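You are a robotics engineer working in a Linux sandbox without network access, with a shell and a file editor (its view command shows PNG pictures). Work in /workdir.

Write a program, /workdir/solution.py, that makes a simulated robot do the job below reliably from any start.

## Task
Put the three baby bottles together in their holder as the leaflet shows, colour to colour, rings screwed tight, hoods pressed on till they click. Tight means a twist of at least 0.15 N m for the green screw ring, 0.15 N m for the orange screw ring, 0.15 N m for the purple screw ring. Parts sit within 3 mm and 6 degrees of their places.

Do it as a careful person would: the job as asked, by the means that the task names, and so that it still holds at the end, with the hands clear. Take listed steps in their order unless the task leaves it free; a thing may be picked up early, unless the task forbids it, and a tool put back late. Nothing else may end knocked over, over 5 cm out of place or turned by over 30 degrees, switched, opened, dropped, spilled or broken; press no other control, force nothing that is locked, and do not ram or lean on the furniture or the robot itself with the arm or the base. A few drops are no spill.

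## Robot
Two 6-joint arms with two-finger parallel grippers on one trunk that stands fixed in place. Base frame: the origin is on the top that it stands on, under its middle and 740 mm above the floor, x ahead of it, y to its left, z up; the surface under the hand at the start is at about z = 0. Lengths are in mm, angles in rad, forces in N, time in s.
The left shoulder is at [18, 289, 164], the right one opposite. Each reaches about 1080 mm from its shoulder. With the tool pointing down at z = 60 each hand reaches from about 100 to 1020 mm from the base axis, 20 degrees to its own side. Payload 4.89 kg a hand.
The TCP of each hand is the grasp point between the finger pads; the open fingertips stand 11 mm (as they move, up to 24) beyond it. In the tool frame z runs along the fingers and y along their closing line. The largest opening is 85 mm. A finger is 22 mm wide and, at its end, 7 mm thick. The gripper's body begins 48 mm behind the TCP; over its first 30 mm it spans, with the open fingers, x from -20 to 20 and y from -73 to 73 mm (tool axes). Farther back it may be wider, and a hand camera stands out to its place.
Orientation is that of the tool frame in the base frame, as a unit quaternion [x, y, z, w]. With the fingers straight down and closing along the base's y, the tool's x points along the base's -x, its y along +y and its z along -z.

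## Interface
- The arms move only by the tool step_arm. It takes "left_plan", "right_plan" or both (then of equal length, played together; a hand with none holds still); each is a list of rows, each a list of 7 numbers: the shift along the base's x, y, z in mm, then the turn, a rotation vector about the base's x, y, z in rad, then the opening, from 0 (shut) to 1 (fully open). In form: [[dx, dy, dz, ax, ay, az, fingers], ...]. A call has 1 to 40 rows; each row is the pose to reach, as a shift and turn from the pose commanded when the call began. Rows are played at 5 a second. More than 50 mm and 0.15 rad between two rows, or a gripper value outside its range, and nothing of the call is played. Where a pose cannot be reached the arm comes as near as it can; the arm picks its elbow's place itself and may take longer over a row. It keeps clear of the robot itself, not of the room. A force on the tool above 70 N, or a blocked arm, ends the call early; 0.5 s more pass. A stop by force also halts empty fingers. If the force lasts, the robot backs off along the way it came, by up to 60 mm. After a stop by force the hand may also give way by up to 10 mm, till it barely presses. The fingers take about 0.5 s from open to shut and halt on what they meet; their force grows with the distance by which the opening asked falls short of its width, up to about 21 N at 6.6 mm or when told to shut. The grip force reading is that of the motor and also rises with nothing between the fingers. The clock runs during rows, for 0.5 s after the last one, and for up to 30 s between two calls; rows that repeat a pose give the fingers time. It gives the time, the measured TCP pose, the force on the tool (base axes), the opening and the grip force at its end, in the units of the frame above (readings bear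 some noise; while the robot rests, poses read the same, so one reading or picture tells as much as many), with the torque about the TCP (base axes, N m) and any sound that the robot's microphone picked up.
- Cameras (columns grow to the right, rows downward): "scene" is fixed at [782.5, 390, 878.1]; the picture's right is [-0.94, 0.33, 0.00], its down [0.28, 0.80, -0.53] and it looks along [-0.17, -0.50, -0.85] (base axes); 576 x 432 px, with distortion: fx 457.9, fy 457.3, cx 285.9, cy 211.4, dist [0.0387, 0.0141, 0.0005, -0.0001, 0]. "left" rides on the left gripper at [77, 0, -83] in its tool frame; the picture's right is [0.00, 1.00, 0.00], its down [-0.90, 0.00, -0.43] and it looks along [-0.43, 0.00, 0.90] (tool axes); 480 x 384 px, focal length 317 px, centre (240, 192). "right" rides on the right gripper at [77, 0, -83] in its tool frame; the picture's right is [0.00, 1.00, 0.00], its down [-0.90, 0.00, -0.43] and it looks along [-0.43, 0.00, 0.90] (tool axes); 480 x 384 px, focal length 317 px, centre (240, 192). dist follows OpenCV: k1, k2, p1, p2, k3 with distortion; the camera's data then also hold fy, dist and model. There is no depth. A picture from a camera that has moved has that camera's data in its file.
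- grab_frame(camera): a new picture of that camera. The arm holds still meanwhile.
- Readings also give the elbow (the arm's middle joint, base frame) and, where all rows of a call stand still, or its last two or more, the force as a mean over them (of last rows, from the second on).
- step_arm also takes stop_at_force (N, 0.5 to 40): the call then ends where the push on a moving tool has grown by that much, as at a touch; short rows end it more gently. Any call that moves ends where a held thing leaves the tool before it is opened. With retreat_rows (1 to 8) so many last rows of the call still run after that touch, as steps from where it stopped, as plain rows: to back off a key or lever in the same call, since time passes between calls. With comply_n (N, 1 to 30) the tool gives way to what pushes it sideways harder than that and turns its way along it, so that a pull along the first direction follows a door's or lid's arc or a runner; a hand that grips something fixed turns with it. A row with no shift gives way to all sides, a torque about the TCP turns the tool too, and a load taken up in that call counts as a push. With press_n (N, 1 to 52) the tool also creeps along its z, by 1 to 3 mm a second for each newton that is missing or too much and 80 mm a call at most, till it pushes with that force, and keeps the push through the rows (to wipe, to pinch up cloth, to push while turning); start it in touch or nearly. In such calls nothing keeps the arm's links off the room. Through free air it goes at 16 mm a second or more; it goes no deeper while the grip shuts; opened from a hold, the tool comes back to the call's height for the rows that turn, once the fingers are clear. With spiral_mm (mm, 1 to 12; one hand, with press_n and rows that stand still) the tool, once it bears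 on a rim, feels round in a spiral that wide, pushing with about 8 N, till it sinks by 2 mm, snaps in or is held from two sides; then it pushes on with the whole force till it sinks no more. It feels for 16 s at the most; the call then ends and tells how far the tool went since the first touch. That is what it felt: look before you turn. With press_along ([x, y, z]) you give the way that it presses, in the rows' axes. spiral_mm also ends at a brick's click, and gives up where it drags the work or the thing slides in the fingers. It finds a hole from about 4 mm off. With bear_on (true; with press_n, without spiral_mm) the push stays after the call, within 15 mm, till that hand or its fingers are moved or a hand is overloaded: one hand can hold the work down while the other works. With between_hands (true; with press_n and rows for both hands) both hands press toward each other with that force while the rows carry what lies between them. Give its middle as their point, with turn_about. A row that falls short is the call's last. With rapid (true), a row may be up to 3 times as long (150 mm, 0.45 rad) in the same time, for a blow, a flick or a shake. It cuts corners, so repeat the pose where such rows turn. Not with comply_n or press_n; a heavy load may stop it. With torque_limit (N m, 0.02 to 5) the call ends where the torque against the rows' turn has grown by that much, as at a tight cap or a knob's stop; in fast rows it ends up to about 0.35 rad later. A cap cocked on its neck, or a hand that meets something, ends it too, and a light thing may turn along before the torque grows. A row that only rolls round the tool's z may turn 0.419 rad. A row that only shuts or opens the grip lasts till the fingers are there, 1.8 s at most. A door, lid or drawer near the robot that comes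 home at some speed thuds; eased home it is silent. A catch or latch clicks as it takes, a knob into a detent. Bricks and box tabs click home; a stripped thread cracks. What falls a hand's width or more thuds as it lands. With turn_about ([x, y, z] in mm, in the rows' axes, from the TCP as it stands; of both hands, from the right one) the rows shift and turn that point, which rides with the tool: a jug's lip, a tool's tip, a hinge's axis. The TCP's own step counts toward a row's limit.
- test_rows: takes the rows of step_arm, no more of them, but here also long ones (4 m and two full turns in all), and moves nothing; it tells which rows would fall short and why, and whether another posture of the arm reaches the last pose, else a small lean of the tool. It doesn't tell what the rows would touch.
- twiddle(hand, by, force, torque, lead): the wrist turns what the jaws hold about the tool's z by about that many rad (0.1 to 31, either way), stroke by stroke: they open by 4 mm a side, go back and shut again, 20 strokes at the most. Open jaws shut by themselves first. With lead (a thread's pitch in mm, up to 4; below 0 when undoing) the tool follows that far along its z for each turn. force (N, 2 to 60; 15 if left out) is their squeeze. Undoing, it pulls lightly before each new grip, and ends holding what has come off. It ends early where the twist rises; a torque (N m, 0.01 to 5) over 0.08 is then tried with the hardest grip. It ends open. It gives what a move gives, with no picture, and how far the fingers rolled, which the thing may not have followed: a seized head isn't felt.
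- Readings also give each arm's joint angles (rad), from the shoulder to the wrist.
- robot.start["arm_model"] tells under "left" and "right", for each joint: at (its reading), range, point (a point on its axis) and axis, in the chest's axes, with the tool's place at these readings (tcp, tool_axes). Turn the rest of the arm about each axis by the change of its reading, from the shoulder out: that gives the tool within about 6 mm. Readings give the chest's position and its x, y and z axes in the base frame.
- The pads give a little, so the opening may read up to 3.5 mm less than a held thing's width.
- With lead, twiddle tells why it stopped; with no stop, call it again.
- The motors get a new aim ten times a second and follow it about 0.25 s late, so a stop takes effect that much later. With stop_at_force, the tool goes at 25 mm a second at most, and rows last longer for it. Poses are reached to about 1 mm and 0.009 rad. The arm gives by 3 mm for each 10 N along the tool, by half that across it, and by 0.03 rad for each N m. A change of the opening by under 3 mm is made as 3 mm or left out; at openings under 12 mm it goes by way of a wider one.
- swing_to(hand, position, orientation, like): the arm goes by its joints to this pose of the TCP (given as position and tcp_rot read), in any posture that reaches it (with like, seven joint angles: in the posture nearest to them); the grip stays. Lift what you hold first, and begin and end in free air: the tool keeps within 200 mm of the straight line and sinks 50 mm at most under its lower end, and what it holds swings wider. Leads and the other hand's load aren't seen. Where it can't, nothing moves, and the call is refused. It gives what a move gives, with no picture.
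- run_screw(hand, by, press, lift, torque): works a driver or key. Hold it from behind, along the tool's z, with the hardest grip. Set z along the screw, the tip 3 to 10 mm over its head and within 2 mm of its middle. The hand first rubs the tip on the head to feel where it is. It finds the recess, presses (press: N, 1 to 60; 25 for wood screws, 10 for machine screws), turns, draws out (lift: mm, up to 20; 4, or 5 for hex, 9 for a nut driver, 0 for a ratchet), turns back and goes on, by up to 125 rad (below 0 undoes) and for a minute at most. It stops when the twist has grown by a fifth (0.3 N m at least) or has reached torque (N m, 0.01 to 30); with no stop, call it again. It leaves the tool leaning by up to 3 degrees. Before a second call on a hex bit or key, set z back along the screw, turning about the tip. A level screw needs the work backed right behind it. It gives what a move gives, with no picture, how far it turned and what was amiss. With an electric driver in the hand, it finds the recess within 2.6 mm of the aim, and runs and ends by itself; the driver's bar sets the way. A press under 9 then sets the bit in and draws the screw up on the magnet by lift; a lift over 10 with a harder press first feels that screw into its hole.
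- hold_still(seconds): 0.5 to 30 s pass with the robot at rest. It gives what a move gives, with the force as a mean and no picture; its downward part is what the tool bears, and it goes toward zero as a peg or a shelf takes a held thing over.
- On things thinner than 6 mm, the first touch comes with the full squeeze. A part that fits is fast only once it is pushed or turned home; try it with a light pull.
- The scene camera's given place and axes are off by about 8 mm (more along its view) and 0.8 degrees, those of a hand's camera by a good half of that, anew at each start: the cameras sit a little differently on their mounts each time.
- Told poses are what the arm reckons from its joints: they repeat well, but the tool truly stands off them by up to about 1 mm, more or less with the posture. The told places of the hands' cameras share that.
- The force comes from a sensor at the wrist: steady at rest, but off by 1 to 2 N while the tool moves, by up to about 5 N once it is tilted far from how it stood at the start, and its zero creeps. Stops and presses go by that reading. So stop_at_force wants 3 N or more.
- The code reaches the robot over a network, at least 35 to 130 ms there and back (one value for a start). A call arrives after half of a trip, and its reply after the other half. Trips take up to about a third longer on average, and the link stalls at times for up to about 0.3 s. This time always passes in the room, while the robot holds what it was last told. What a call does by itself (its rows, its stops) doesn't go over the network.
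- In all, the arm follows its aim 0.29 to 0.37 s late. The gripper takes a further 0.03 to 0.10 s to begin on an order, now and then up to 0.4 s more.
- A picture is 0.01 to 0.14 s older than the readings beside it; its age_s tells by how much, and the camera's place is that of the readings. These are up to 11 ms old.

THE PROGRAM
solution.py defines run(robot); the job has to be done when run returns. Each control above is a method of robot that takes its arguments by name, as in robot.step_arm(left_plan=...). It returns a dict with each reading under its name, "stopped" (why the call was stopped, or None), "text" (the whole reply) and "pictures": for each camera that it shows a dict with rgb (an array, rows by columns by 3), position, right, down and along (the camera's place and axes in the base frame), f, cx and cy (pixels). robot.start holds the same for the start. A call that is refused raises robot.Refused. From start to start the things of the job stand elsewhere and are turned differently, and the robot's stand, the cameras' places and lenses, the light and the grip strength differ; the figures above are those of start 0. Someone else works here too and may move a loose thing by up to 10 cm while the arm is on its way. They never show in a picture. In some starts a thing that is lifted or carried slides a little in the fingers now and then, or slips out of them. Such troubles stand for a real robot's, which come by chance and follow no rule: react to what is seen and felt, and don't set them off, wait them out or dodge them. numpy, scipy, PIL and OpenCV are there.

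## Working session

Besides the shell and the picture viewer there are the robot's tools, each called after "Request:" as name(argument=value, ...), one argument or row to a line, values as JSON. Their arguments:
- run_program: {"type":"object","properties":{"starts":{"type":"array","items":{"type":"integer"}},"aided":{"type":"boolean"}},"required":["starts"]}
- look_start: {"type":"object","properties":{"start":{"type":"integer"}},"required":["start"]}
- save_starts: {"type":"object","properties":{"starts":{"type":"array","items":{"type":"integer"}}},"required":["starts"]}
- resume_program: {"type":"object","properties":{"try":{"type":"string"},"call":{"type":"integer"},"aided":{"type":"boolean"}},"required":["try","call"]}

Start 0 reads:
time_s: 0.0
left_position: [547.6, 122.7, 338.2]
left_tcp_rot: [0.0, 1.0, 0.0, 0.0]
left_ft_force: [0.0, 0.0, 0.0]
left_moment: [0.0, 0.0, 0.0]
left_finger_gap: 85.2
left_grasp_force: 0.1
left_joint angles: [0.311, 0.148, 0.0, 1.433, 1.581, 1.571, 0.311]
left_elbow: [118.0, 393.9, 584.0]
right_position: [612.8, -328.0, 308.8]
right_tcp_rot: [0.001, 1.0, 0.0, -0.001]
right_ft_force: [0.0, 0.0, 0.0]
right_moment: [0.0, 0.0, 0.0]
right_finger_gap: 85.2
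right_grasp_force: 0.2
right_joint angles: [-0.077, 0.127, 0.0, 1.532, 1.658, 1.571, -0.075]
right_elbow: [114.0, -417.0, 585.8]
chest position: [-0.1, -0.1, 164.0]
chest axes: [[1.0, 0.0, 0.0], [0.0, 1.0, 0.0], [0.0, 0.0, 1.0]]
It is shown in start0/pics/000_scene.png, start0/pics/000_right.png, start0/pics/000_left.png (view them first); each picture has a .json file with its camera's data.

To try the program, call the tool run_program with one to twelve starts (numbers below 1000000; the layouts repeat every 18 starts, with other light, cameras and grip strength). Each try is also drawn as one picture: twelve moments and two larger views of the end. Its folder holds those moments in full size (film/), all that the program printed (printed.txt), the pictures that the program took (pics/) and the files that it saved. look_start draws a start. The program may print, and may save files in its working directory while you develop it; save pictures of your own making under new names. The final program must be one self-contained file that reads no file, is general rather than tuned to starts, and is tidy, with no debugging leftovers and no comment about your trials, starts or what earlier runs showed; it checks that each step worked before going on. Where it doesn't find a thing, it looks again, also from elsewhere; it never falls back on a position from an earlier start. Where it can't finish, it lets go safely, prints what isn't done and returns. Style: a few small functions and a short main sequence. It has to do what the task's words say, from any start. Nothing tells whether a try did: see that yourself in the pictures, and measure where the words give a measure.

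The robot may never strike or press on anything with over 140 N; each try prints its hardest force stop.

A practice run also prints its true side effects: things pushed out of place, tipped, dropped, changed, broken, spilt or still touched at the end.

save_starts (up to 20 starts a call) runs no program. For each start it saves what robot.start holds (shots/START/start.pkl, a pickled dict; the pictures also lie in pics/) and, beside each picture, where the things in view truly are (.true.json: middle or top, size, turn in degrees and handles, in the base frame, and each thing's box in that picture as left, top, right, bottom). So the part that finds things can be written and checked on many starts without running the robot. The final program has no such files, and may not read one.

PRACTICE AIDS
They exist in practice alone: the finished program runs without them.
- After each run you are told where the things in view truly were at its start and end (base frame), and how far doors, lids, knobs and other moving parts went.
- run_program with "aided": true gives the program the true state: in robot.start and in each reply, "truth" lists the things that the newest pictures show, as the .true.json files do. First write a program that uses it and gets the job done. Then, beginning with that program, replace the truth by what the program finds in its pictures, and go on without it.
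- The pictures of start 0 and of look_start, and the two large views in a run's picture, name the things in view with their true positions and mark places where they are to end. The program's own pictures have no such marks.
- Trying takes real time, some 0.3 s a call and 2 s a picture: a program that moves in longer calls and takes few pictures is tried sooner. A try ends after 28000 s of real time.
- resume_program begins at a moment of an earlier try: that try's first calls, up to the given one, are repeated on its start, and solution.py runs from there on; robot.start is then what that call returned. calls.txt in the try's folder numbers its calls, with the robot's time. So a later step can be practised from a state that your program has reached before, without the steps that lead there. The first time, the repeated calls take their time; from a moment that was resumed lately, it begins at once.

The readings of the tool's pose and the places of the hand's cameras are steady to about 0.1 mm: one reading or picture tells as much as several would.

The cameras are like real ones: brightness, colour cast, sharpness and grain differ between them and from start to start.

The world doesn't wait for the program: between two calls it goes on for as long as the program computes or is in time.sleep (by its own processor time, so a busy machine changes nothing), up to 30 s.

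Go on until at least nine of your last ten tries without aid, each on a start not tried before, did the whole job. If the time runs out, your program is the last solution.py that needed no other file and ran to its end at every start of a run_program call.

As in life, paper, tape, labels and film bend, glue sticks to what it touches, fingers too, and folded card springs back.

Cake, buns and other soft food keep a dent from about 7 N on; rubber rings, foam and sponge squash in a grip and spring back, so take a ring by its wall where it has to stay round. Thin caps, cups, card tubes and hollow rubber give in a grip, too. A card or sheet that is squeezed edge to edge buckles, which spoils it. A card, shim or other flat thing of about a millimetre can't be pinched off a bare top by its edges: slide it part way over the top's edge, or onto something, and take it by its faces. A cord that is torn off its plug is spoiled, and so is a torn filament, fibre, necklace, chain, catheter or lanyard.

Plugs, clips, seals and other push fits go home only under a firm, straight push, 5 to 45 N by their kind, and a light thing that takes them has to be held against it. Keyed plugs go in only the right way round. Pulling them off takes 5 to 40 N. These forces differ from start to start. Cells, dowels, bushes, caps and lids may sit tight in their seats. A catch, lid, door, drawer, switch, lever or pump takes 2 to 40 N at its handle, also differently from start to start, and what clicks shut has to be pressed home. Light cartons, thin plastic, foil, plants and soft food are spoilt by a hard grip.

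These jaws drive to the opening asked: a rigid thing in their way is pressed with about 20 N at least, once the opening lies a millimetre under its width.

```bash
cd /workdir; ls -laR . | head -50; cat start0/pics/*.json; nproc; free -g; python3 -c "import cv2, scipy, numpy; print(cv2.__version__, scipy.__version__, numpy.__version__)"; python3 --version
```

```text
.:
total 16
drwxr-xr-x  4 agent agent 4096 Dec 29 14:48 .
drwxr-xr-x 22 root  root  4096 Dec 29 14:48 ..
drwxr-xr-x  2 agent agent 4096 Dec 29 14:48 pics
drwxr-xr-x  3 agent agent 4096 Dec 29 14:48 start0

./pics:
total 8
drwxr-xr-x 2 agent agent 4096 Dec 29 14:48 .
drwxr-xr-x 4 agent agent 4096 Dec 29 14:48 ..

./start0:
total 12
drwxr-xr-x 3 agent agent 4096 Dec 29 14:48 .
drwxr-xr-x 4 agent agent 4096 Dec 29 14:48 ..
drwxr-xr-x 2 agent agent 4096 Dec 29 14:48 pics

./start0/pics:
total 836
drwxr-xr-x 2 agent agent   4096 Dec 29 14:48 .
drwxr-xr-x 3 agent agent   4096 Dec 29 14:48 ..
-rw-r--r-- 1 agent agent    191 Jan  1  1970 000_left.json
-rw-r--r-- 1 agent agent 220457 Jan  1  1970 000_left.png
-rw-r--r-- 1 agent agent    191 Jan  1  1970 000_right.json
-rw-r--r-- 1 agent agent 241986 Jan  1  1970 000_right.png
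-rw-r--r-- 1 agent agent    271 Jan  1  1970 000_scene.json
-rw-r--r-- 1 agent agent 366803 Jan  1  1970 000_scene.png
{"position": [470.6, 123.9, 420.6], "right": [-0.0005, 1.0, -0.0002], "down": [0.9023, 0.0006, 0.4312], "along": [0.4312, -0.0, -0.9023], "f": 317.4, "cx": 240.0, "cy": 192.0, "age_s": 0.137}{"position": [536.1, -328.4, 391.2], "right": [0.0008, 1.0, 0.0004], "down": [0.9031, -0.0009, 0.4295], "along": [0.4295, -0.0, -0.9031], "f": 317.4, "cx": 240.0, "cy": 192.0, "age_s": 0.133}{"position": [782.5, 390.0, 878.1], "right": [-0.9434, 0.3316, 0.0], "down": [0.282, 0.8023, -0.5261], "along": [-0.1745, -0.4963, -0.8504], "f": 457.9, "cx": 285.9, "cy": 211.4, "fy": 457.3, "dist": [0.0387, 0.0141, 0.0005, -0.0001, 0], "model": "radial", "age_s": 0.12}2
               total        used        free      shared  buff/cache   available
Mem:               3           0           3           0           0           3
Swap:              0           0           0
4.12.0 1.16.1 2.3.5
Python 3.13.15
```

View /workdir/start0/pics/000_scene.png

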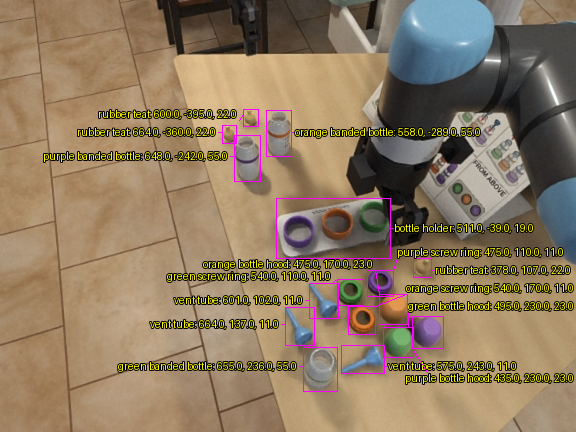

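View /workdir/start0/pics/000_right.png

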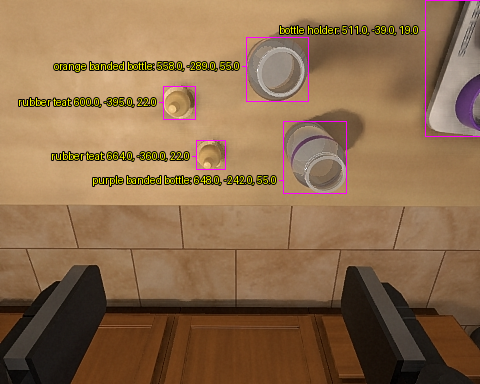

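View /workdir/start0/pics/000_left.png

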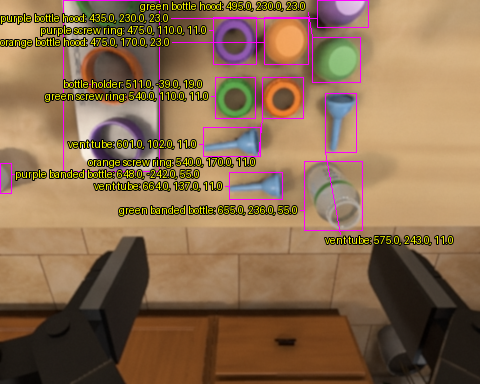

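Request:
save_starts(
  starts=[0,1,2,3,4,5,6,7,8,9,10,11,12,13,14,15,16,17],
)

```text
shots/0: start.pkl, pics/000_scene.true.json, pics/000_right.true.json, pics/000_left.true.json
shots/1: start.pkl, pics/000_scene.true.json, pics/000_right.true.json, pics/000_left.true.json
shots/2: start.pkl, pics/000_scene.true.json, pics/000_right.true.json, pics/000_left.true.json
shots/3: start.pkl, pics/000_scene.true.json, pics/000_right.true.json, pics/000_left.true.json
shots/4: start.pkl, pics/000_scene.true.json, pics/000_right.true.json, pics/000_left.true.json
shots/5: start.pkl, pics/000_scene.true.json, pics/000_right.true.json, pics/000_left.true.json
shots/6: start.pkl, pics/000_scene.true.json, pics/000_right.true.json, pics/000_left.true.json
shots/7: start.pkl, pics/000_scene.true.json, pics/000_right.true.json, pics/000_left.true.json
shots/8: start.pkl, pics/000_scene.true.json, pics/000_right.true.json, pics/000_left.true.json
shots/9: start.pkl, pics/000_scene.true.json, pics/000_right.true.json, pics/000_left.true.json
shots/10: start.pkl, pics/000_scene.true.json, pics/000_right.true.json, pics/000_left.true.json
shots/11: start.pkl, pics/000_scene.true.json, pics/000_right.true.json, pics/000_left.true.json
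shots/12: start.pkl, pics/000_scene.true.json, pics/000_right.true.json, pics/000_left.true.json
shots/13: start.pkl, pics/000_scene.true.json, pics/000_right.true.json, pics/000_left.true.json
shots/14: start.pkl, pics/000_scene.true.json, pics/000_right.true.json, pics/000_left.true.json
shots/15: start.pkl, pics/000_scene.true.json, pics/000_right.true.json, pics/000_left.true.json
shots/16: start.pkl, pics/000_scene.true.json, pics/000_right.true.json, pics/000_left.true.json
shots/17: start.pkl, pics/000_scene.true.json, pics/000_right.true.json, pics/000_left.true.json
```

Request:
look_start(
  start=1,
)

```text
time_s: 0.0
left_position: [543.8, 136.0, 295.1]
left_tcp_rot: [0.001, 1.0, 0.0, 0.0]
left_ft_force: [0.0, 0.0, 0.0]
left_moment: [0.0, 0.0, 0.0]
left_finger_gap: 85.2
left_grasp_force: 0.0
left_joint angles: [0.29, 0.131, 0.0, 1.562, 1.695, 1.571, 0.288]
left_elbow: [111.9, 396.9, 585.0]
right_position: [500.3, -254.2, 351.5]
right_tcp_rot: [0.0, 1.0, 0.0, 0.001]
right_ft_force: [0.0, 0.0, 0.0]
right_moment: [0.0, 0.0, 0.0]
right_finger_gap: 85.2
right_grasp_force: 0.0
right_joint angles: [0.072, -0.098, 0.0, 1.651, 1.555, 1.571, 0.07]
right_elbow: [18.0, -416.1, 587.1]
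chest position: [-0.1, 0.1, 163.9]
chest axes: [[1.0, 0.0, 0.0], [0.0, 1.0, 0.0], [0.0, 0.0, 1.0]]
pictures: runs/002_start1/pics/000_scene.png, runs/002_start1/pics/000_right.png, runs/002_start1/pics/000_left.png
```

```bash
cd /workdir; ls -R shots/0 runs; cat shots/0/pics/000_scene.true.json; echo; python3 -c "
import pickle
d=pickle.load(open('shots/0/start.pkl','rb'))
for k,v in d.items():
    if k=='pictures':
        for c,p in v.items(): print(c,{a:(b if a!='rgb' else b.shape) for a,b in p.items()})
    else: print(k,repr(v))
"
```

```text
runs:
002_start1

runs/002_start1:
pics

runs/002_start1/pics:
000_left.json
000_left.png
000_right.json
000_right.png
000_scene.json
000_scene.png

shots/0:
pics
start.pkl

shots/0/pics:
000_left.json
000_left.png
000_left.true.json
000_right.json
000_right.png
000_right.true.json
000_scene.json
000_scene.png
000_scene.true.json
{"time_s": 0.0, "things": [{"name": "bottle holder", "centre": [511.0, -39.0, 19.0], "size": [250.0, 104.0, 38.0], "yaw": -6.0, "tilt": 0, "foot_top_z": [0.0, 38.0], "box": [276, 198, 390, 258]}, {"name": "green banded bottle", "centre": [655.0, 236.0, 55.0], "size": [54.0, 54.0, 110.0], "yaw": -91.0, "tilt": 0, "foot_top_z": [0.0, 110.0], "box": [303, 347, 337, 391]}, {"name": "vent tube", "centre": [664.0, 137.0, 11.0], "size": [37.0, 37.0, 74.0], "yaw": 46.0, "tilt": 79, "foot_top_z": [-18.0, 41.0], "box": [285, 307, 314, 345]}, {"name": "rubber teat", "centre": [664.0, -360.0, 22.0], "size": [37.0, 37.0, 44.0], "yaw": -154.0, "tilt": 0, "foot_top_z": [0.0, 44.0], "box": [222, 125, 236, 143]}, {"name": "orange banded bottle", "centre": [558.0, -289.0, 55.0], "size": [54.0, 54.0, 110.0], "yaw": -163.0, "tilt": 0, "foot_top_z": [0.0, 110.0], "box": [266, 110, 291, 156]}, {"name": "vent tube", "centre":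 [601.0, 102.0, 11.0], "size": [37.0, 37.0, 74.0], "yaw": 47.0, "tilt": 79, "foot_top_z": [-18.0, 41.0], "box": [309, 283, 338, 318]}, {"name": "rubber teat", "centre": [600.0, -395.0, 22.0], "size": [37.0, 37.0, 44.0], "yaw": 178.0, "tilt": 0, "foot_top_z": [0.0, 44.0], "box": [243, 109, 258, 126]}, {"name": "purple banded bottle", "centre": [648.0, -242.0, 55.0], "size": [54.0, 54.0, 110.0], "yaw": 57.0, "tilt": 0, "foot_top_z": [0.0, 110.0], "box": [234, 135, 260, 181]}, {"name": "vent tube", "centre": [575.0, 243.0, 11.0], "size": [37.0, 37.0, 74.0], "yaw": -124.0, "tilt": 79, "foot_top_z": [-18.0, 41.0], "box": [341, 345, 384, 373]}, {"name": "rubber teat", "centre": [378.0, 107.0, 22.0], "size": [37.0, 37.0, 44.0], "yaw": -106.0, "tilt": 0, "foot_top_z": [0.0, 44.0], "box": [413, 258, 431, 277]}, {"name": "green screw ring", "centre": [540.0, 110.0, 11.0], "size": [49.0, 49.0, 22.0], "yaw": -180.0, "tilt": 0, "foot_top_z": [0.0, 22.0], "box": [337, 279, 363, 305]}, {"name": "green bottle hood", "centre": [495.0, 230.0, 23.0], "size": [49.0, 49.0, 46.0], "yaw": 90.0, "tilt": 0, "foot_top_z": [0.0, 46.0], "box": [383, 327, 413, 357]}, {"name": "orange screw ring", "centre": [540.0, 170.0, 11.0], "size": [49.0, 49.0, 22.0], "yaw": 90.0, "tilt": 0, "foot_top_z": [0.0, 22.0], "box": [348, 306, 375, 334]}, {"name": "orange bottle hood", "centre": [475.0, 170.0, 23.0], "size": [49.0, 49.0, 46.0], "yaw": 90.0, "tilt": 0, "foot_top_z": [0.0, 46.0], "box": [379, 294, 407, 324]}, {"name": "purple screw ring", "centre": [475.0, 110.0, 11.0], "size": [49.0, 49.0, 22.0], "yaw": -180.0, "tilt": 0, "foot_top_z": [0.0, 22.0], "box": [367, 270, 393, 296]}, {"name": "purple bottle hood", "centre": [435.0, 230.0, 23.0], "size": [49.0, 49.0, 46.0], "yaw": -90.0, "tilt": 0, "foot_top_z":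 [0.0, 46.0], "box": [412, 316, 443, 348]}]}
stopped None
text 'time_s: 0.0\nleft_position: [547.6, 122.7, 338.2]\nleft_tcp_rot: [0.0, 1.0, 0.0, 0.0]\nleft_ft_force: [0.0, 0.0, 0.0]\nleft_moment: [0.0, 0.0, 0.0]\nleft_finger_gap: 85.2\nleft_grasp_force: 0.1\nleft_joint angles: [0.311, 0.148, 0.0, 1.433, 1.581, 1.571, 0.311]\nleft_elbow: [118.0, 393.9, 584.0]\nright_position: [612.8, -328.0, 308.8]\nright_tcp_rot: [0.001, 1.0, 0.0, -0.001]\nright_ft_force: [0.0, 0.0, 0.0]\nright_moment: [0.0, 0.0, 0.0]\nright_finger_gap: 85.2\nright_grasp_force: 0.2\nright_joint angles: [-0.077, 0.127, 0.0, 1.532, 1.658, 1.571, -0.075]\nright_elbow: [114.0, -417.0, 585.8]\nchest position: [-0.1, -0.1, 164.0]\nchest axes: [[1.0, 0.0, 0.0], [0.0, 1.0, 0.0], [0.0, 0.0, 1.0]]'
time_s 0.0
left_position [547.6, 122.7, 338.2]
left_tcp_rot [0.0, 1.0, 0.0, 0.0]
left_ft_force [0.0, 0.0, 0.0]
left_moment [0.0, 0.0, 0.0]
left_finger_gap 85.2
left_grasp_force 0.1
left_joint angles [0.311, 0.148, 0.0, 1.433, 1.581, 1.571, 0.311]
left_elbow [118.0, 393.9, 584.0]
right_position [612.8, -328.0, 308.8]
right_tcp_rot [0.001, 1.0, 0.0, -0.001]
right_ft_force [0.0, 0.0, 0.0]
right_moment [0.0, 0.0, 0.0]
right_finger_gap 85.2
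right_grasp_force 0.2
right_joint angles [-0.077, 0.127, 0.0, 1.532, 1.658, 1.571, -0.075]
right_elbow [114.0, -417.0, 585.8]
chest position [-0.1, -0.1, 164.0]
chest axes [[1.0, 0.0, 0.0], [0.0, 1.0, 0.0], [0.0, 0.0, 1.0]]
scene {'position': array([782.5, 390. , 878.1]), 'right': array([-0.9434,  0.3316,  0.    ]), 'down': array([ 0.282 ,  0.8023, -0.5261]), 'along': array([-0.1745, -0.4963, -0.8504]), 'f': 457.9, 'cx': 285.9, 'cy': 211.4, 'fy': 457.3, 'dist': array([ 0.0387,  0.0141,  0.0005, -0.0001,  0.    ]), 'model': 'radial', 'age_s': 0.12, 'rgb': (432, 576, 3)}
right {'position': array([ 536.1, -328.4,  391.2]), 'right': array([8.e-04, 1.e+00, 4.e-04]), 'down': array([ 9.031e-01, -9.000e-04,  4.295e-01]), 'along': array([ 0.4295, -0.    , -0.9031]), 'f': 317.4, 'cx': 240.0, 'cy': 192.0, 'age_s': 0.133, 'rgb': (384, 480, 3)}
left {'position': array([470.6, 123.9, 420.6]), 'right': array([-5.e-04,  1.e+00, -2.e-04]), 'down': array([9.023e-01, 6.000e-04, 4.312e-01]), 'along': array([ 0.4312, -0.    , -0.9023]), 'f': 317.4, 'cx': 240.0, 'cy': 192.0, 'age_s': 0.137, 'rgb': (384, 480, 3)}
arm_model {'left': {'at': [0.31067, 0.1487, 0.0, 1.43274, 1.58197, 1.57062, 0.31084], 'range': [[-2.96706, 2.96706], [-1.65806, 1.95477], [0.0, 0.0], [0.03491, 2.86234], [-1.15192, 4.76475], [-2.96706, 2.96706], [-3.05433, 3.05433]], 'point': [[60.0, 420.0, 0.0], [17.8, 288.6, 0.0], [17.8, 288.6, 0.0], [117.8, 394.1, 420.3], [491.1, 274.3, 416.1], [452.3, 153.4, 416.1], [547.5, 122.8, 316.1]], 'axis': [[0.0, 0.0, -1.0], [0.3056, 0.9522, 0.0], [0.0, 0.0, 0.0], [0.3056, 0.9522, 0.0], [-0.3056, -0.9522, 0.0], [0.9522, -0.3056, 0.0004], [-0.0003, 0.0002, 1.0]], 'slides': [False, False, False, False, False, False, False], 'tcp': [547.5, 122.7, 174.1], 'tool_axes': [[-1.0, -0.0003, -0.0003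], [-0.0003, 1.0, -0.0002], [0.0003, -0.0002, -1.0]]}, 'right': {'at': [-0.07679, 0.12689, 0.0, 1.53205, 1.65771, 1.57062, -0.07575], 'range': [[-2.96706, 2.96706], [-1.65806, 1.95477], [0.0, 0.0], [0.03491, 2.86234], [-1.15192, 4.76475], [-2.96706, 2.96706], [-3.05433, 3.05433]], 'point': [[60.0, -420.0, 0.0], [70.6, -282.4, 0.0], [70.6, -282.4, 0.0], [114.2, -417.1, 421.6], [503.5, -447.1, 387.1], [513.2, -320.4, 387.1], [612.8, -328.1, 287.0]], 'axis': [[0.0, 0.0, 1.0], [0.0767, 0.9971, 0.0], [0.0, 0.0, 0.0], [0.0767, 0.9971, 0.0], [-0.0767, -0.9971, 0.0], [-0.9971, 0.0767, 0.0012], [-0.0012, 0.0003, -1.0]], 'slides': [False, False, False, False, False, False, False], 'tcp': [612.6, -328.0, 144.9], 'tool_axes': [[-1.0, 0.0009, 0.0012], [0.0009, 1.0, 0.0003], [-0.0012, 0.0003, -1.0]]}}
```

View /workdir/runs/002_start1/pics/000_scene.png

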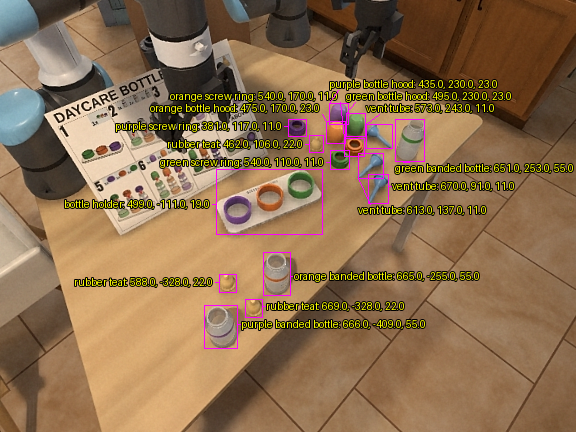

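```bash
cd /workdir; mkdir -p tmp; cat > tmp/m.py <<'E'
import pickle, json, numpy as np, cv2
ims=[]
for s in range(18):
    d=pickle.load(open(f'shots/{s}/start.pkl','rb'))
    p=d['pictures']['scene']
    im=p['rgb'][:,:,::-1].copy()
    cv2.putText(im,str(s),(5,25),0,1,(0,0,255),2)
    ims.append(im)
    print(s,p['position'],p['f'],d['left_position'],d['right_position'],d['chest position'])
    T={}
    for c in ['scene','left','right']:
        for t in json.load(open(f'shots/{s}/pics/000_{c}.true.json'))['things']:
            T[(t['name'],tuple(t['centre']))]=t
    print('   ','; '.join(f"{k[0].replace('banded ','').replace('screw ','').replace('bottle hood','hood').replace('rubber ','')} {int(k[1][0])},{int(k[1][1])}"+(f" y{int(t['yaw'])}" if 'holder' in k[0] or 'vent' in k[0] else '') for k,t in sorted(T.items())))
for i in range(3):
    cv2.imwrite(f'tmp/sc{i}.png',np.vstack([np.hstack(ims[6*i:6*i+3]),np.hstack(ims[6*i+3:6*i+6])]))
E
python3 tmp/m.py
```

```text
0 [782.5 390.  878.1] 457.9 [547.6, 122.7, 338.2] [612.8, -328.0, 308.8] [-0.1, -0.1, 164.0]
    bottle holder 511,-39 y-6; green bottle 655,236; green hood 495,230; green ring 540,110; orange bottle 558,-289; orange hood 475,170; orange ring 540,170; purple bottle 648,-242; purple hood 435,230; purple ring 475,110; teat 378,107; teat 600,-395; teat 664,-360; vent tube 575,243 y-124; vent tube 601,102 y47; vent tube 664,137 y46
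1 [ 940.5 -522.   862.6] 427.7 [543.8, 136.0, 295.1] [500.3, -254.2, 351.5] [-0.1, 0.1, 163.9]
    bottle holder 499,-111 y-110; green bottle 651,253; green hood 495,230; green ring 540,110; orange bottle 665,-255; orange hood 475,170; orange ring 540,170; purple bottle 666,-409; purple hood 435,230; purple ring 381,117; teat 462,106; teat 588,-328; teat 669,-328; vent tube 573,243 y-129; vent tube 613,137 y141; vent tube 670,91 y51
2 [ 906.7 -742.   656.8] 484.9 [680.8, 221.2, 243.7] [630.8, -277.6, 317.1] [0.0, 0.1, 164.1]
    bottle holder 540,-88 y-171; green bottle 674,239; green hood 495,230; green ring 540,110; orange bottle 558,-293; orange hood 426,43; orange ring 540,170; purple bottle 667,-423; purple hood 431,238; purple ring 475,110; teat 400,143; teat 584,-366; teat 665,-325; vent tube 582,257 y-127; vent tube 604,130 y139; vent tube 671,123 y26
3 [1049.9  426.7  676.3] 491.0 [545.7, 130.8, 284.2] [546.2, -270.2, 283.5] [0.0, -0.1, 164.0]
    bottle holder 522,-32 y-162; green bottle 661,228; green hood 495,230; green ring 544,105; orange bottle 536,-436; orange hood 475,170; orange ring 540,170; purple bottle 667,-439; purple hood 435,230; purple ring 475,110; teat 410,97; teat 547,-335; teat 644,-344; vent tube 573,243 y-129; vent tube 613,137 y141; vent tube 663,119 y35
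4 [1344.9 -702.4  921.9] 581.5 [528.4, 189.6, 248.6] [606.6, -390.5, 290.4] [0.0, 0.0, 164.0]
    bottle holder 558,-78 y-144; green bottle 651,244; green hood 495,230; green ring 540,110; orange bottle 551,-432; orange hood 475,170; orange ring 540,170; purple bottle 637,-269; purple hood 435,230; purple ring 475,110; teat 390,110; teat 565,-344; teat 658,-339; vent tube 573,243 y-129; vent tube 612,117 y43; vent tube 676,100 y41
5 [955.8 494.2 732.7] 440.0 [533.0, 176.3, 280.6] [473.5, -301.5, 350.6] [-0.2, 0.1, 164.2]
    bottle holder 510,-125 y177; green bottle 643,50; green hood 495,230; green ring 544,113; orange bottle 663,-430; orange hood 439,141; orange ring 679,228; purple bottle 652,-241; purple hood 435,230; purple ring 465,64; teat 376,126; teat 559,-339; teat 641,-347; vent tube 581,219 y-129; vent tube 613,137 y141; vent tube 667,137 y39
6 [1015.2  650.6 1034.1] 581.5 [523.0, 203.2, 348.0] [621.0, -286.3, 249.8] [-0.1, 0.0, 163.9]
    bottle holder 528,-137 y88; green bottle 661,234; green hood 495,230; green ring 540,90; orange bottle 655,-270; orange hood 475,170; orange ring 540,170; purple bottle 577,-436; purple hood 435,230; purple ring 442,51; teat 383,168; teat 599,-343; teat 678,-366; vent tube 578,259 y-133; vent tube 614,132 y142; vent tube 673,81 y50
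7 [1350.7  742.6  769.3] 581.5 [588.5, 241.1, 245.7] [597.4, -265.1, 242.9] [-0.0, 0.1, 164.0]
    bottle holder 542,-114 y86; green bottle 673,44; green hood 503,255; green ring 544,98; orange bottle 565,-290; orange hood 475,170; orange ring 540,170; purple bottle 678,-260; purple hood 435,230; purple ring 475,110; teat 413,168; teat 563,-370; teat 651,-376; vent tube 595,243 y154; vent tube 615,140 y139; vent tube 668,191 y45
8 [ 877.8 -552.9  871.6] 450.3 [541.7, 145.3, 326.7] [568.5, -242.6, 309.8] [0.1, -0.1, 163.8]
    bottle holder 503,-62 y-59; green bottle 675,229; green hood 495,230; green ring 540,110; orange bottle 644,-422; orange hood 475,170; orange ring 540,170; purple bottle 635,-257; purple hood 435,230; purple ring 475,110; teat 404,142; teat 554,-376; teat 678,-345; vent tube 584,233 y139; vent tube 607,137 y142; vent tube 672,69 y99
9 [1040.6 -147.3  785.1] 461.0 [619.1, 416.7, 320.0] [542.1, -144.2, 256.2] [-0.1, 0.1, 164.1]
    bottle holder 389,19 y-103; green bottle 219,373; green hood 117,230; green ring 362,225; orange bottle 528,-94; orange hood 145,173; orange ring 211,205; purple bottle 591,-7; purple hood 63,194; purple ring 187,131; teat 96,96; teat 599,-151; teat 661,-109; vent tube 183,282 y-85; vent tube 265,253 y-169; vent tube 291,309 y84
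10 [1093.1 -684.8 1110.7] 581.5 [541.8, 145.2, 319.8] [560.0, -304.2, 339.2] [-0.1, -0.1, 163.9]
    bottle holder 507,-107 y-108; green bottle 667,249; green hood 495,230; green ring 540,110; orange bottle 662,-261; orange hood 475,170; orange ring 540,170; purple bottle 648,-434; purple hood 435,230; purple ring 475,110; teat 402,89; teat 546,-361; teat 668,-338; vent tube 574,259 y-123; vent tube 614,150 y130; vent tube 674,144 y46
11 [1073.5 -662.6 1154.4] 581.5 [533.0, 176.0, 279.2] [533.7, -283.3, 253.3] [-0.1, -0.0, 164.0]
    bottle holder 519,-60 y15; green bottle 663,253; green hood 495,230; green ring 540,110; orange bottle 622,-434; orange hood 475,170; orange ring 540,170; purple bottle 623,-238; purple hood 432,255; purple ring 472,105; teat 399,80; teat 562,-327; teat 644,-359; vent tube 581,255 y-126; vent tube 612,137 y137; vent tube 663,109 y42
12 [1157.7  -92.   635.4] 545.3 [498.3, 257.0, 258.9] [550.2, -108.9, 332.5] [-0.1, 0.1, 163.7]
    bottle holder 390,67 y115; green bottle 227,361; green hood 117,230; green ring 233,177; orange bottle 540,-85; orange hood 145,173; orange ring 191,219; purple bottle 592,-1; purple hood 74,187; purple ring 187,131; teat 137,45; teat 618,-135; teat 661,-99; vent tube 153,312 y-79; vent tube 266,247 y-174; vent tube 329,271 y102
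13 [841.2 457.6 905.1] 423.2 [545.5, 132.2, 292.0] [492.5, -270.2, 323.6] [-0.0, -0.1, 164.1]
    bottle holder 573,-92 y-8; green bottle 675,49; green hood 495,230; green ring 543,78; orange bottle 553,-287; orange hood 457,161; orange ring 665,250; purple bottle 648,-269; purple hood 435,230; purple ring 427,42; teat 391,131; teat 584,-384; teat 638,-375; vent tube 578,234 y-121; vent tube 616,139 y139; vent tube 667,158 y37
14 [1253.8 -827.1 1495.9] 581.5 [549.8, 110.7, 291.2] [624.8, -370.1, 298.9] [0.1, 0.0, 164.3]
    bottle holder 514,-113 y7; green bottle 670,237; green hood 495,230; green ring 540,110; orange bottle 571,-438; orange hood 470,166; orange ring 540,170; purple bottle 622,-262; purple hood 433,245; purple ring 461,91; teat 377,102; teat 574,-360; teat 653,-361; vent tube 581,242 y-143; vent tube 609,61 y133; vent tube 667,137 y39
15 [ 956.8 -694.3  716.3] 479.2 [584.7, 204.9, 309.2] [641.2, -376.1, 251.2] [-0.1, -0.0, 164.0]
    bottle holder 580,-92 y168; green bottle 660,230; green hood 495,230; green ring 540,100; orange bottle 612,-256; orange hood 475,170; orange ring 641,43; purple bottle 637,-434; purple hood 431,256; purple ring 415,80; teat 400,171; teat 548,-352; teat 659,-338; vent tube 581,232 y-130; vent tube 609,144 y142; vent tube 671,145 y44
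16 [ 638.4 1151.6  797.6] 581.5 [520.0, 210.9, 349.2] [546.6, -125.5, 284.3] [-0.0, -0.1, 164.0]
    bottle holder 380,-23 y56; green bottle 232,349; green hood 117,230; green ring 316,180; orange bottle 529,-94; orange hood 141,156; orange ring 191,219; purple bottle 574,-9; purple hood 74,187; purple ring 196,92; teat 110,71; teat 587,-153; teat 655,-81; vent tube 166,294 y-78; vent tube 268,241 y-178; vent tube 320,271 y72
17 [ 1354.1 -1011.1  1261. ] 581.5 [533.5, 174.2, 260.7] [620.4, -372.1, 291.5] [-0.2, -0.1, 164.1]
    bottle holder 576,-56 y-30; green bottle 665,239; green hood 495,230; green ring 540,110; orange bottle 576,-432; orange hood 469,128; orange ring 540,170; purple bottle 623,-275; purple hood 431,235; purple ring 390,52; teat 404,167; teat 557,-352; teat 676,-351; vent tube 573,243 y-129; vent tube 617,132 y141; vent tube 679,139 y56
```

View /workdir/tmp/sc0.png

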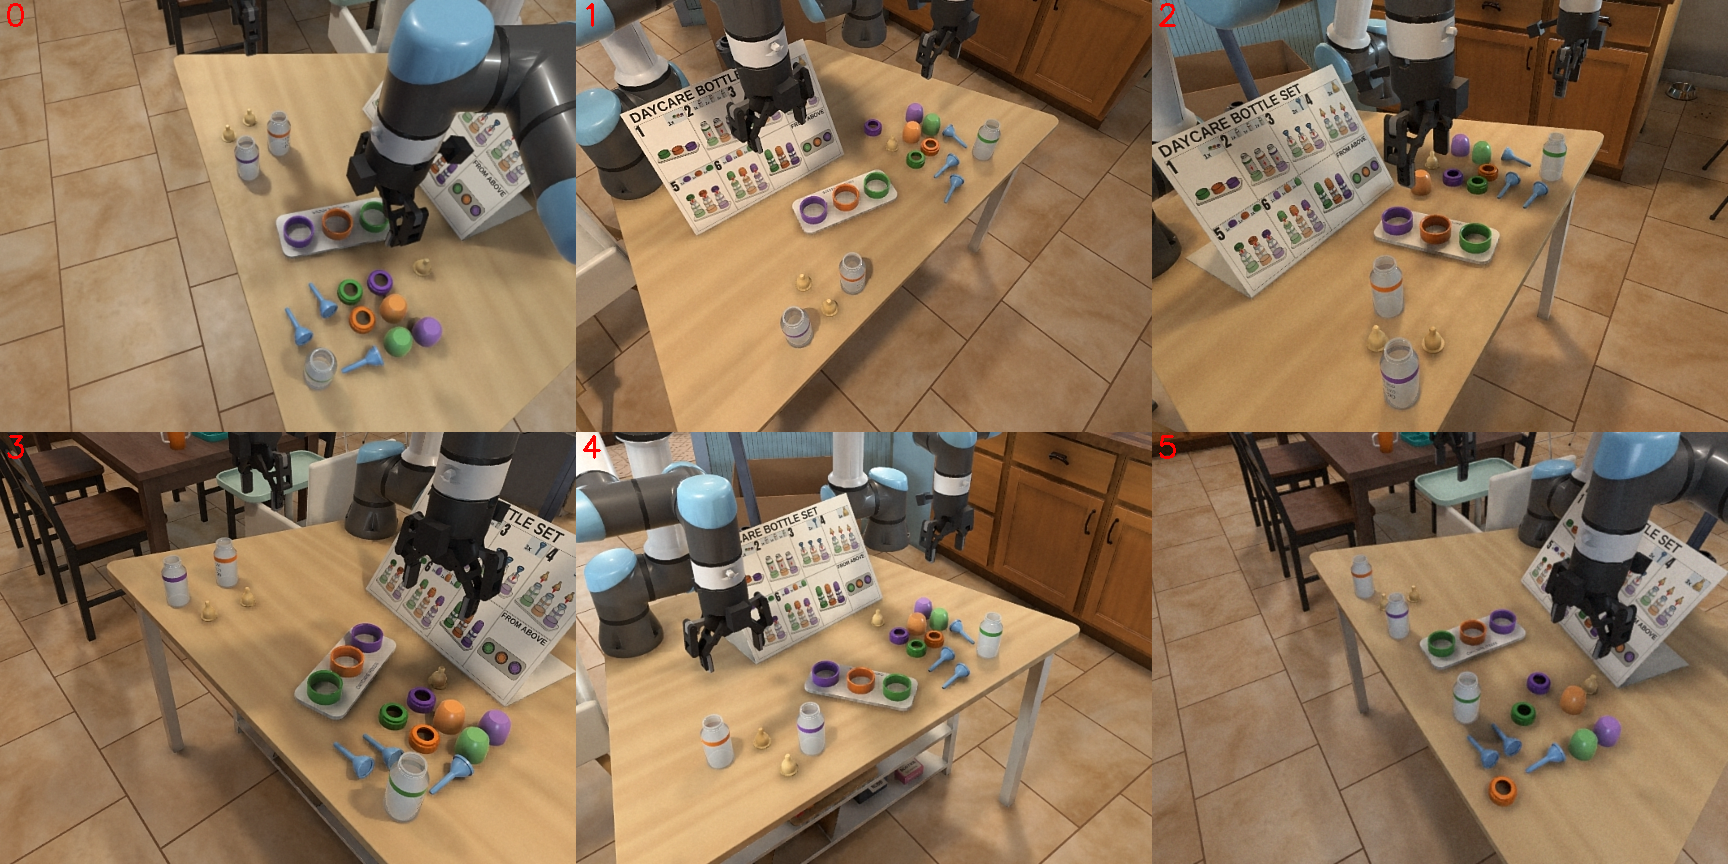

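View /workdir/tmp/sc1.png

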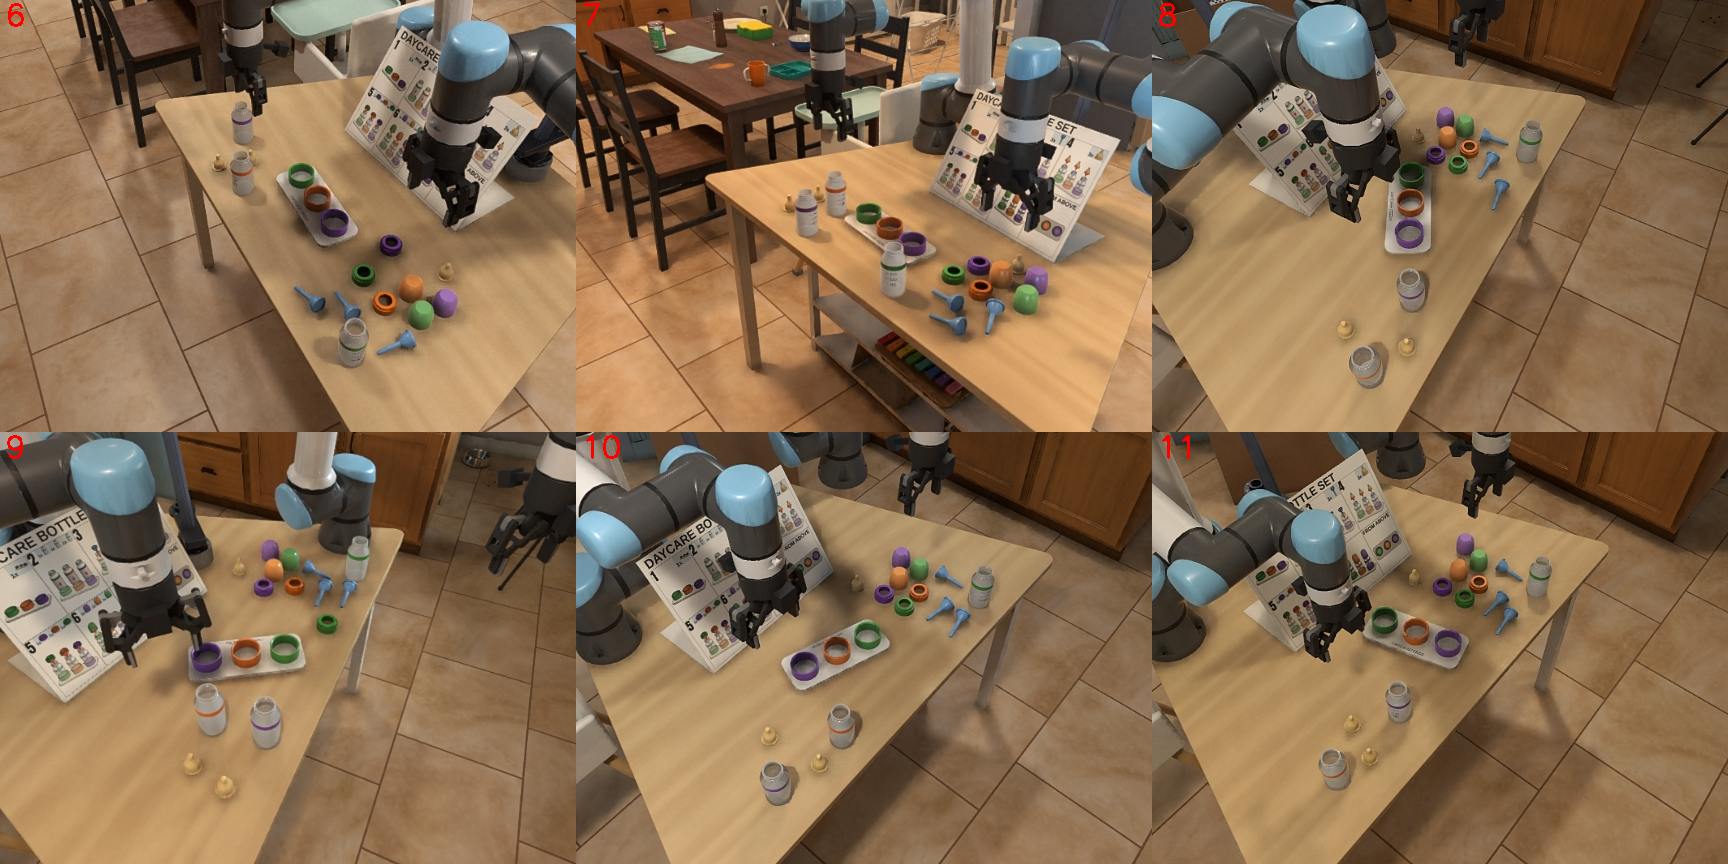

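View /workdir/tmp/sc2.png

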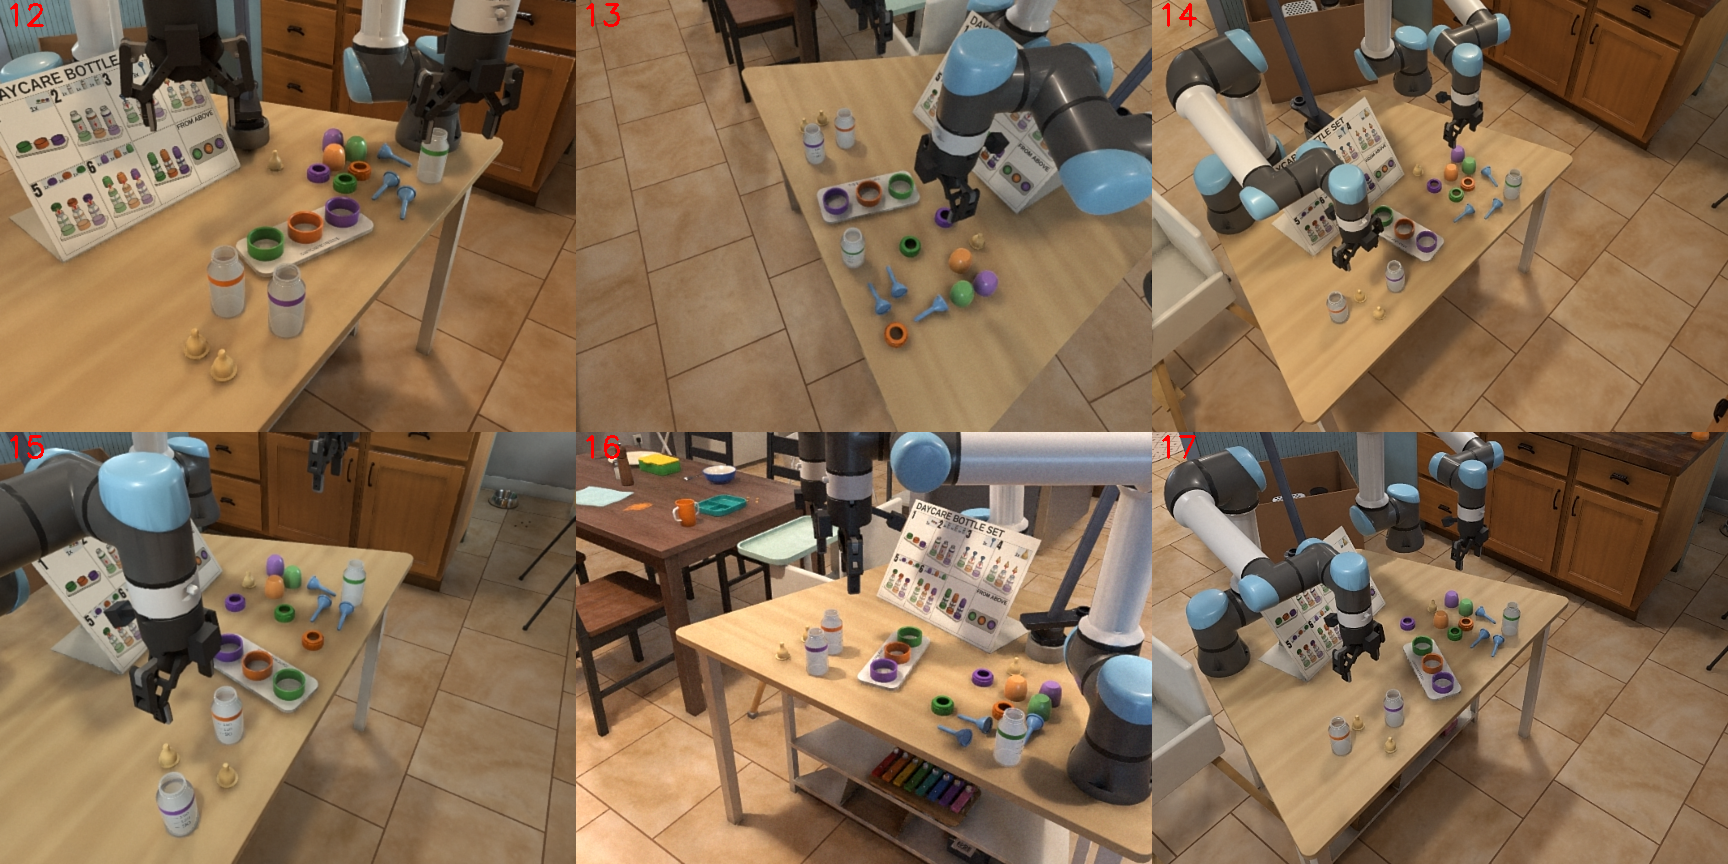

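```bash
cd /workdir; cat > solution.py <<'E'
import numpy as np, time, os
from scipy.spatial.transform import Rotation as Rot

def frame(yaw, lean=0.0):
    return Rot.from_euler('z', yaw) * Rot.from_euler('y', lean) * Rot.from_quat([0, 1, 0, 0])

class S: pass
def go(robot, st, hand, p, R, g=1.0):
    p0 = np.array(st[hand + '_position']); R0 = Rot.from_quat(st[hand + '_tcp_rot'])
    d = np.array(p) - p0; rv = (R * R0.inv()).as_rotvec()
    n = int(max(np.linalg.norm(d) / 40, np.linalg.norm(rv) / 0.12)) + 1
    rows = [[*(d * k / n), *(rv * k / n), g] for k in range(1, n + 1)]
    rows = [[float(v) for v in r] for r in rows]
    print(robot.test_rows(**{hand + '_plan': rows}))
    r = robot.step_arm(**{hand + '_plan': rows})
    print(r['text'], list(r['pictures']), r.keys())
    return r

def run(robot):
    print(os.getcwd(), os.listdir('.'), [m for m in dir(robot) if not m.startswith('_')])
    st = robot.start
    print(st.get('truth'))
    st = go(robot, st, 'left', [550, 350, 350], frame(0))
    st = go(robot, st, 'right', [450, -150, 350], frame(-1.5))
    st = go(robot, st, 'right', [450, -150, 250], frame(-3.0, -0.3))
    r = robot.grab_frame(camera='right'); print(r['text'], r.keys())
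    r = robot.grab_frame(camera='scene')
    st = go(robot, st, 'right', [400, -200, 170], frame(-3.0, -0.4))
    r = robot.grab_frame(camera='right')
    st = go(robot, st, 'right', [400, -70, 170], frame(-3.0, -0.4))
    r = robot.grab_frame(camera='right')
    st = go(robot, st, 'right', [400, 30, 170], frame(-3.0, -0.4))
    r = robot.grab_frame(camera='right')
E
```

```text
(no output)
```

Request:
run_program(
  starts=[1],
  aided=true,
)

```text
start 1: the program ran to its end; ended at 12 s after 17 calls; force stops 0; side effects: none; picture: runs/003_start1/film.png
truly, at the start (base frame, mm): bottle holder middle [499.0, -111.0, 19.0], turned -110.0 degrees; green banded bottle middle [651.0, 253.0, 55.0], turned -178.0 degrees; vent tube middle [670.0, 91.0, 11.0], turned 51.0 degrees; rubber teat middle [669.0, -328.0, 22.0], turned -155.0 degrees; orange banded bottle middle [665.0, -255.0, 55.0], turned 90.0 degrees; vent tube middle [613.0, 137.0, 11.0], turned 141.0 degrees; rubber teat middle [588.0, -328.0, 22.0], turned -167.0 degrees; purple banded bottle middle [666.0, -409.0, 55.0], turned -67.0 degrees; vent tube middle [573.0, 243.0, 11.0], turned -129.0 degrees; rubber teat middle [462.0, 106.0, 22.0], turned 16.0 degrees; green screw ring middle [540.0, 110.0, 11.0], turned -180.0 degrees; green bottle hood middle [495.0, 230.0, 23.0], turned 90.0 degrees; orange screw ring middle [540.0, 170.0, 11.0], turned 90.0 degrees; orange bottle hood middle [475.0, 170.0, 23.0], turned 90.0 degrees; purple screw ring middle [381.0, 117.0, 11.0], turned 121.0 degrees; purple bottle hood middle [435.0, 230.0, 23.0], turned 0.0 degrees
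truly, at the end (base frame, mm): bottle holder middle [499.0, -111.0, 19.0], turned -110.0 degrees; green banded bottle middle [651.0, 253.0, 55.0], turned -178.0 degrees; vent tube middle [670.0, 91.0, 11.0], turned 51.0 degrees; rubber teat middle [669.0, -328.0, 22.0], turned -155.0 degrees; orange banded bottle middle [665.0, -255.0, 55.0], turned 90.0 degrees; vent tube middle [613.0, 137.0, 11.0], turned 141.0 degrees; rubber teat middle [588.0, -328.0, 22.0], turned -167.0 degrees; purple banded bottle middle [666.0, -409.0, 55.0], turned -67.0 degrees; vent tube middle [573.0, 243.0, 11.0], turned -129.0 degrees; rubber teat middle [462.0, 106.0, 22.0], turned 16.0 degrees; green screw ring middle [540.0, 110.0, 11.0], turned -180.0 degrees; green bottle hood middle [495.0, 230.0, 23.0], turned 90.0 degrees; orange screw ring middle [540.0, 170.0, 11.0], turned 90.0 degrees; orange bottle hood middle [475.0, 170.0, 23.0], turned 90.0 degrees; purple screw ring middle [381.0, 117.0, 11.0], turned 121.0 degrees; purple bottle hood middle [435.0, 230.0, 23.0], turned 0.0 degrees
.0], 'size': [37.0, 37.0, 74.0], 'yaw': -129.0, 'tilt': 79, 'foot_top_z': [-18.0, 41.0]}, {'name': 'rubber teat', 'centre': [462.0, 106.0, 22.0], 'size': [37.0, 37.0, 44.0], 'yaw': 16.0, 'tilt': 0, 'foot_top_z': [0.0, 44.0]}, {'name': 'green screw ring', 'centre': [540.0, 110.0, 11.0], 'size': [49.0, 49.0, 22.0], 'yaw': -180.0, 'tilt': 0, 'foot_top_z': [0.0, 22.0]}, {'name': 'green bottle hood', 'centre': [495.0, 230.0, 23.0], 'size': [49.0, 49.0, 46.0], 'yaw': 90.0, 'tilt': 0, 'foot_top_z': [0.0, 46.0]}, {'name': 'orange screw ring', 'centre': [540.0, 170.0, 11.0], 'size': [49.0, 49.0, 22.0], 'yaw': 90.0, 'tilt': 0, 'foot_top_z': [0.0, 22.0]}, {'name': 'orange bottle hood', 'centre': [475.0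, 170.0, 23.0], 'size': [49.0, 49.0, 46.0], 'yaw': 90.0, 'tilt': 0, 'foot_top_z': [0.0, 46.0]}, {'name': 'purple screw ring', 'centre': [381.0, 117.0, 11.0], 'size': [49.0, 49.0, 22.0], 'yaw': 121.0, 'tilt': 0, 'foot_top_z': [0.0, 22.0]}, {'name': 'purple bottle hood', 'centre': [435.0, 230.0, 23.0], 'size': [49.0, 49.0, 46.0], 'yaw': 0.0, 'tilt': 0, 'foot_top_z': [0.0, 46.0]}], 'pictures': {}}
time_s: 11.6
left_position: [550.1, 350.0, 349.7]
left_tcp_rot: [0.001, 1.0, 0.0, 0.0]
left_ft_force: [-0.1, 0.3, 0.5]
left_moment: [-0.07, -0.02, 0.0]
left_finger_gap: 85.2
left_grasp_force: 0.0
left_joint angles: [-0.133, -0.037, 0.0, 1.599, 1.564, 1.571, -0.134]
left_elbow: [45.0, 411.0, 588.9]
right_position: [445.0, -153.8, 253.2]
right_tcp_rot: [0.973, 0.184, -0.138, 0.003]
right_ft_force: [-0.1, -0.3, 0.8]
right_moment: [0.07, -0.06, 0.0]
right_finger_gap: 85.2
right_grasp_force: 0.1
right_joint angles: [0.3, 0.075, 0.0, 1.688, 1.485, 1.546, 3.065]
right_elbow: [88.0, -404.1, 588.2]
right hand out of reach, approached as far as the arm can: row 1 (row 1: joint 6 at its end (1 is at the shoulder); short by 32.0 mm and 0.052 rad)
right joints allow a turn about the tool's z of: [0.0, -6.109]
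chest position: [-0.1, 0.1, 163.9]
chest axes: [[1.0, 0.0, 0.0], [0.0, 1.0, 0.0], [0.0, 0.0, 1.0]] [] dict_keys(['stopped', 'text', 'time_s', 'left_position', 'left_tcp_rot', 'left_ft_force', 'left_moment', 'left_finger_gap', 'left_grasp_force', 'left_joint angles', 'left_elbow', 'right_position', 'right_tcp_rot', 'right_ft_force', 'right_moment', 'right_finger_gap', 'right_grasp_force', 'right_joint angles', 'right_elbow', 'right hand out of reach, approached as far as the arm can', "right joints allow a turn about the tool's z of", 'chest position', 'chest axes', 'truth', 'pictures'])
```

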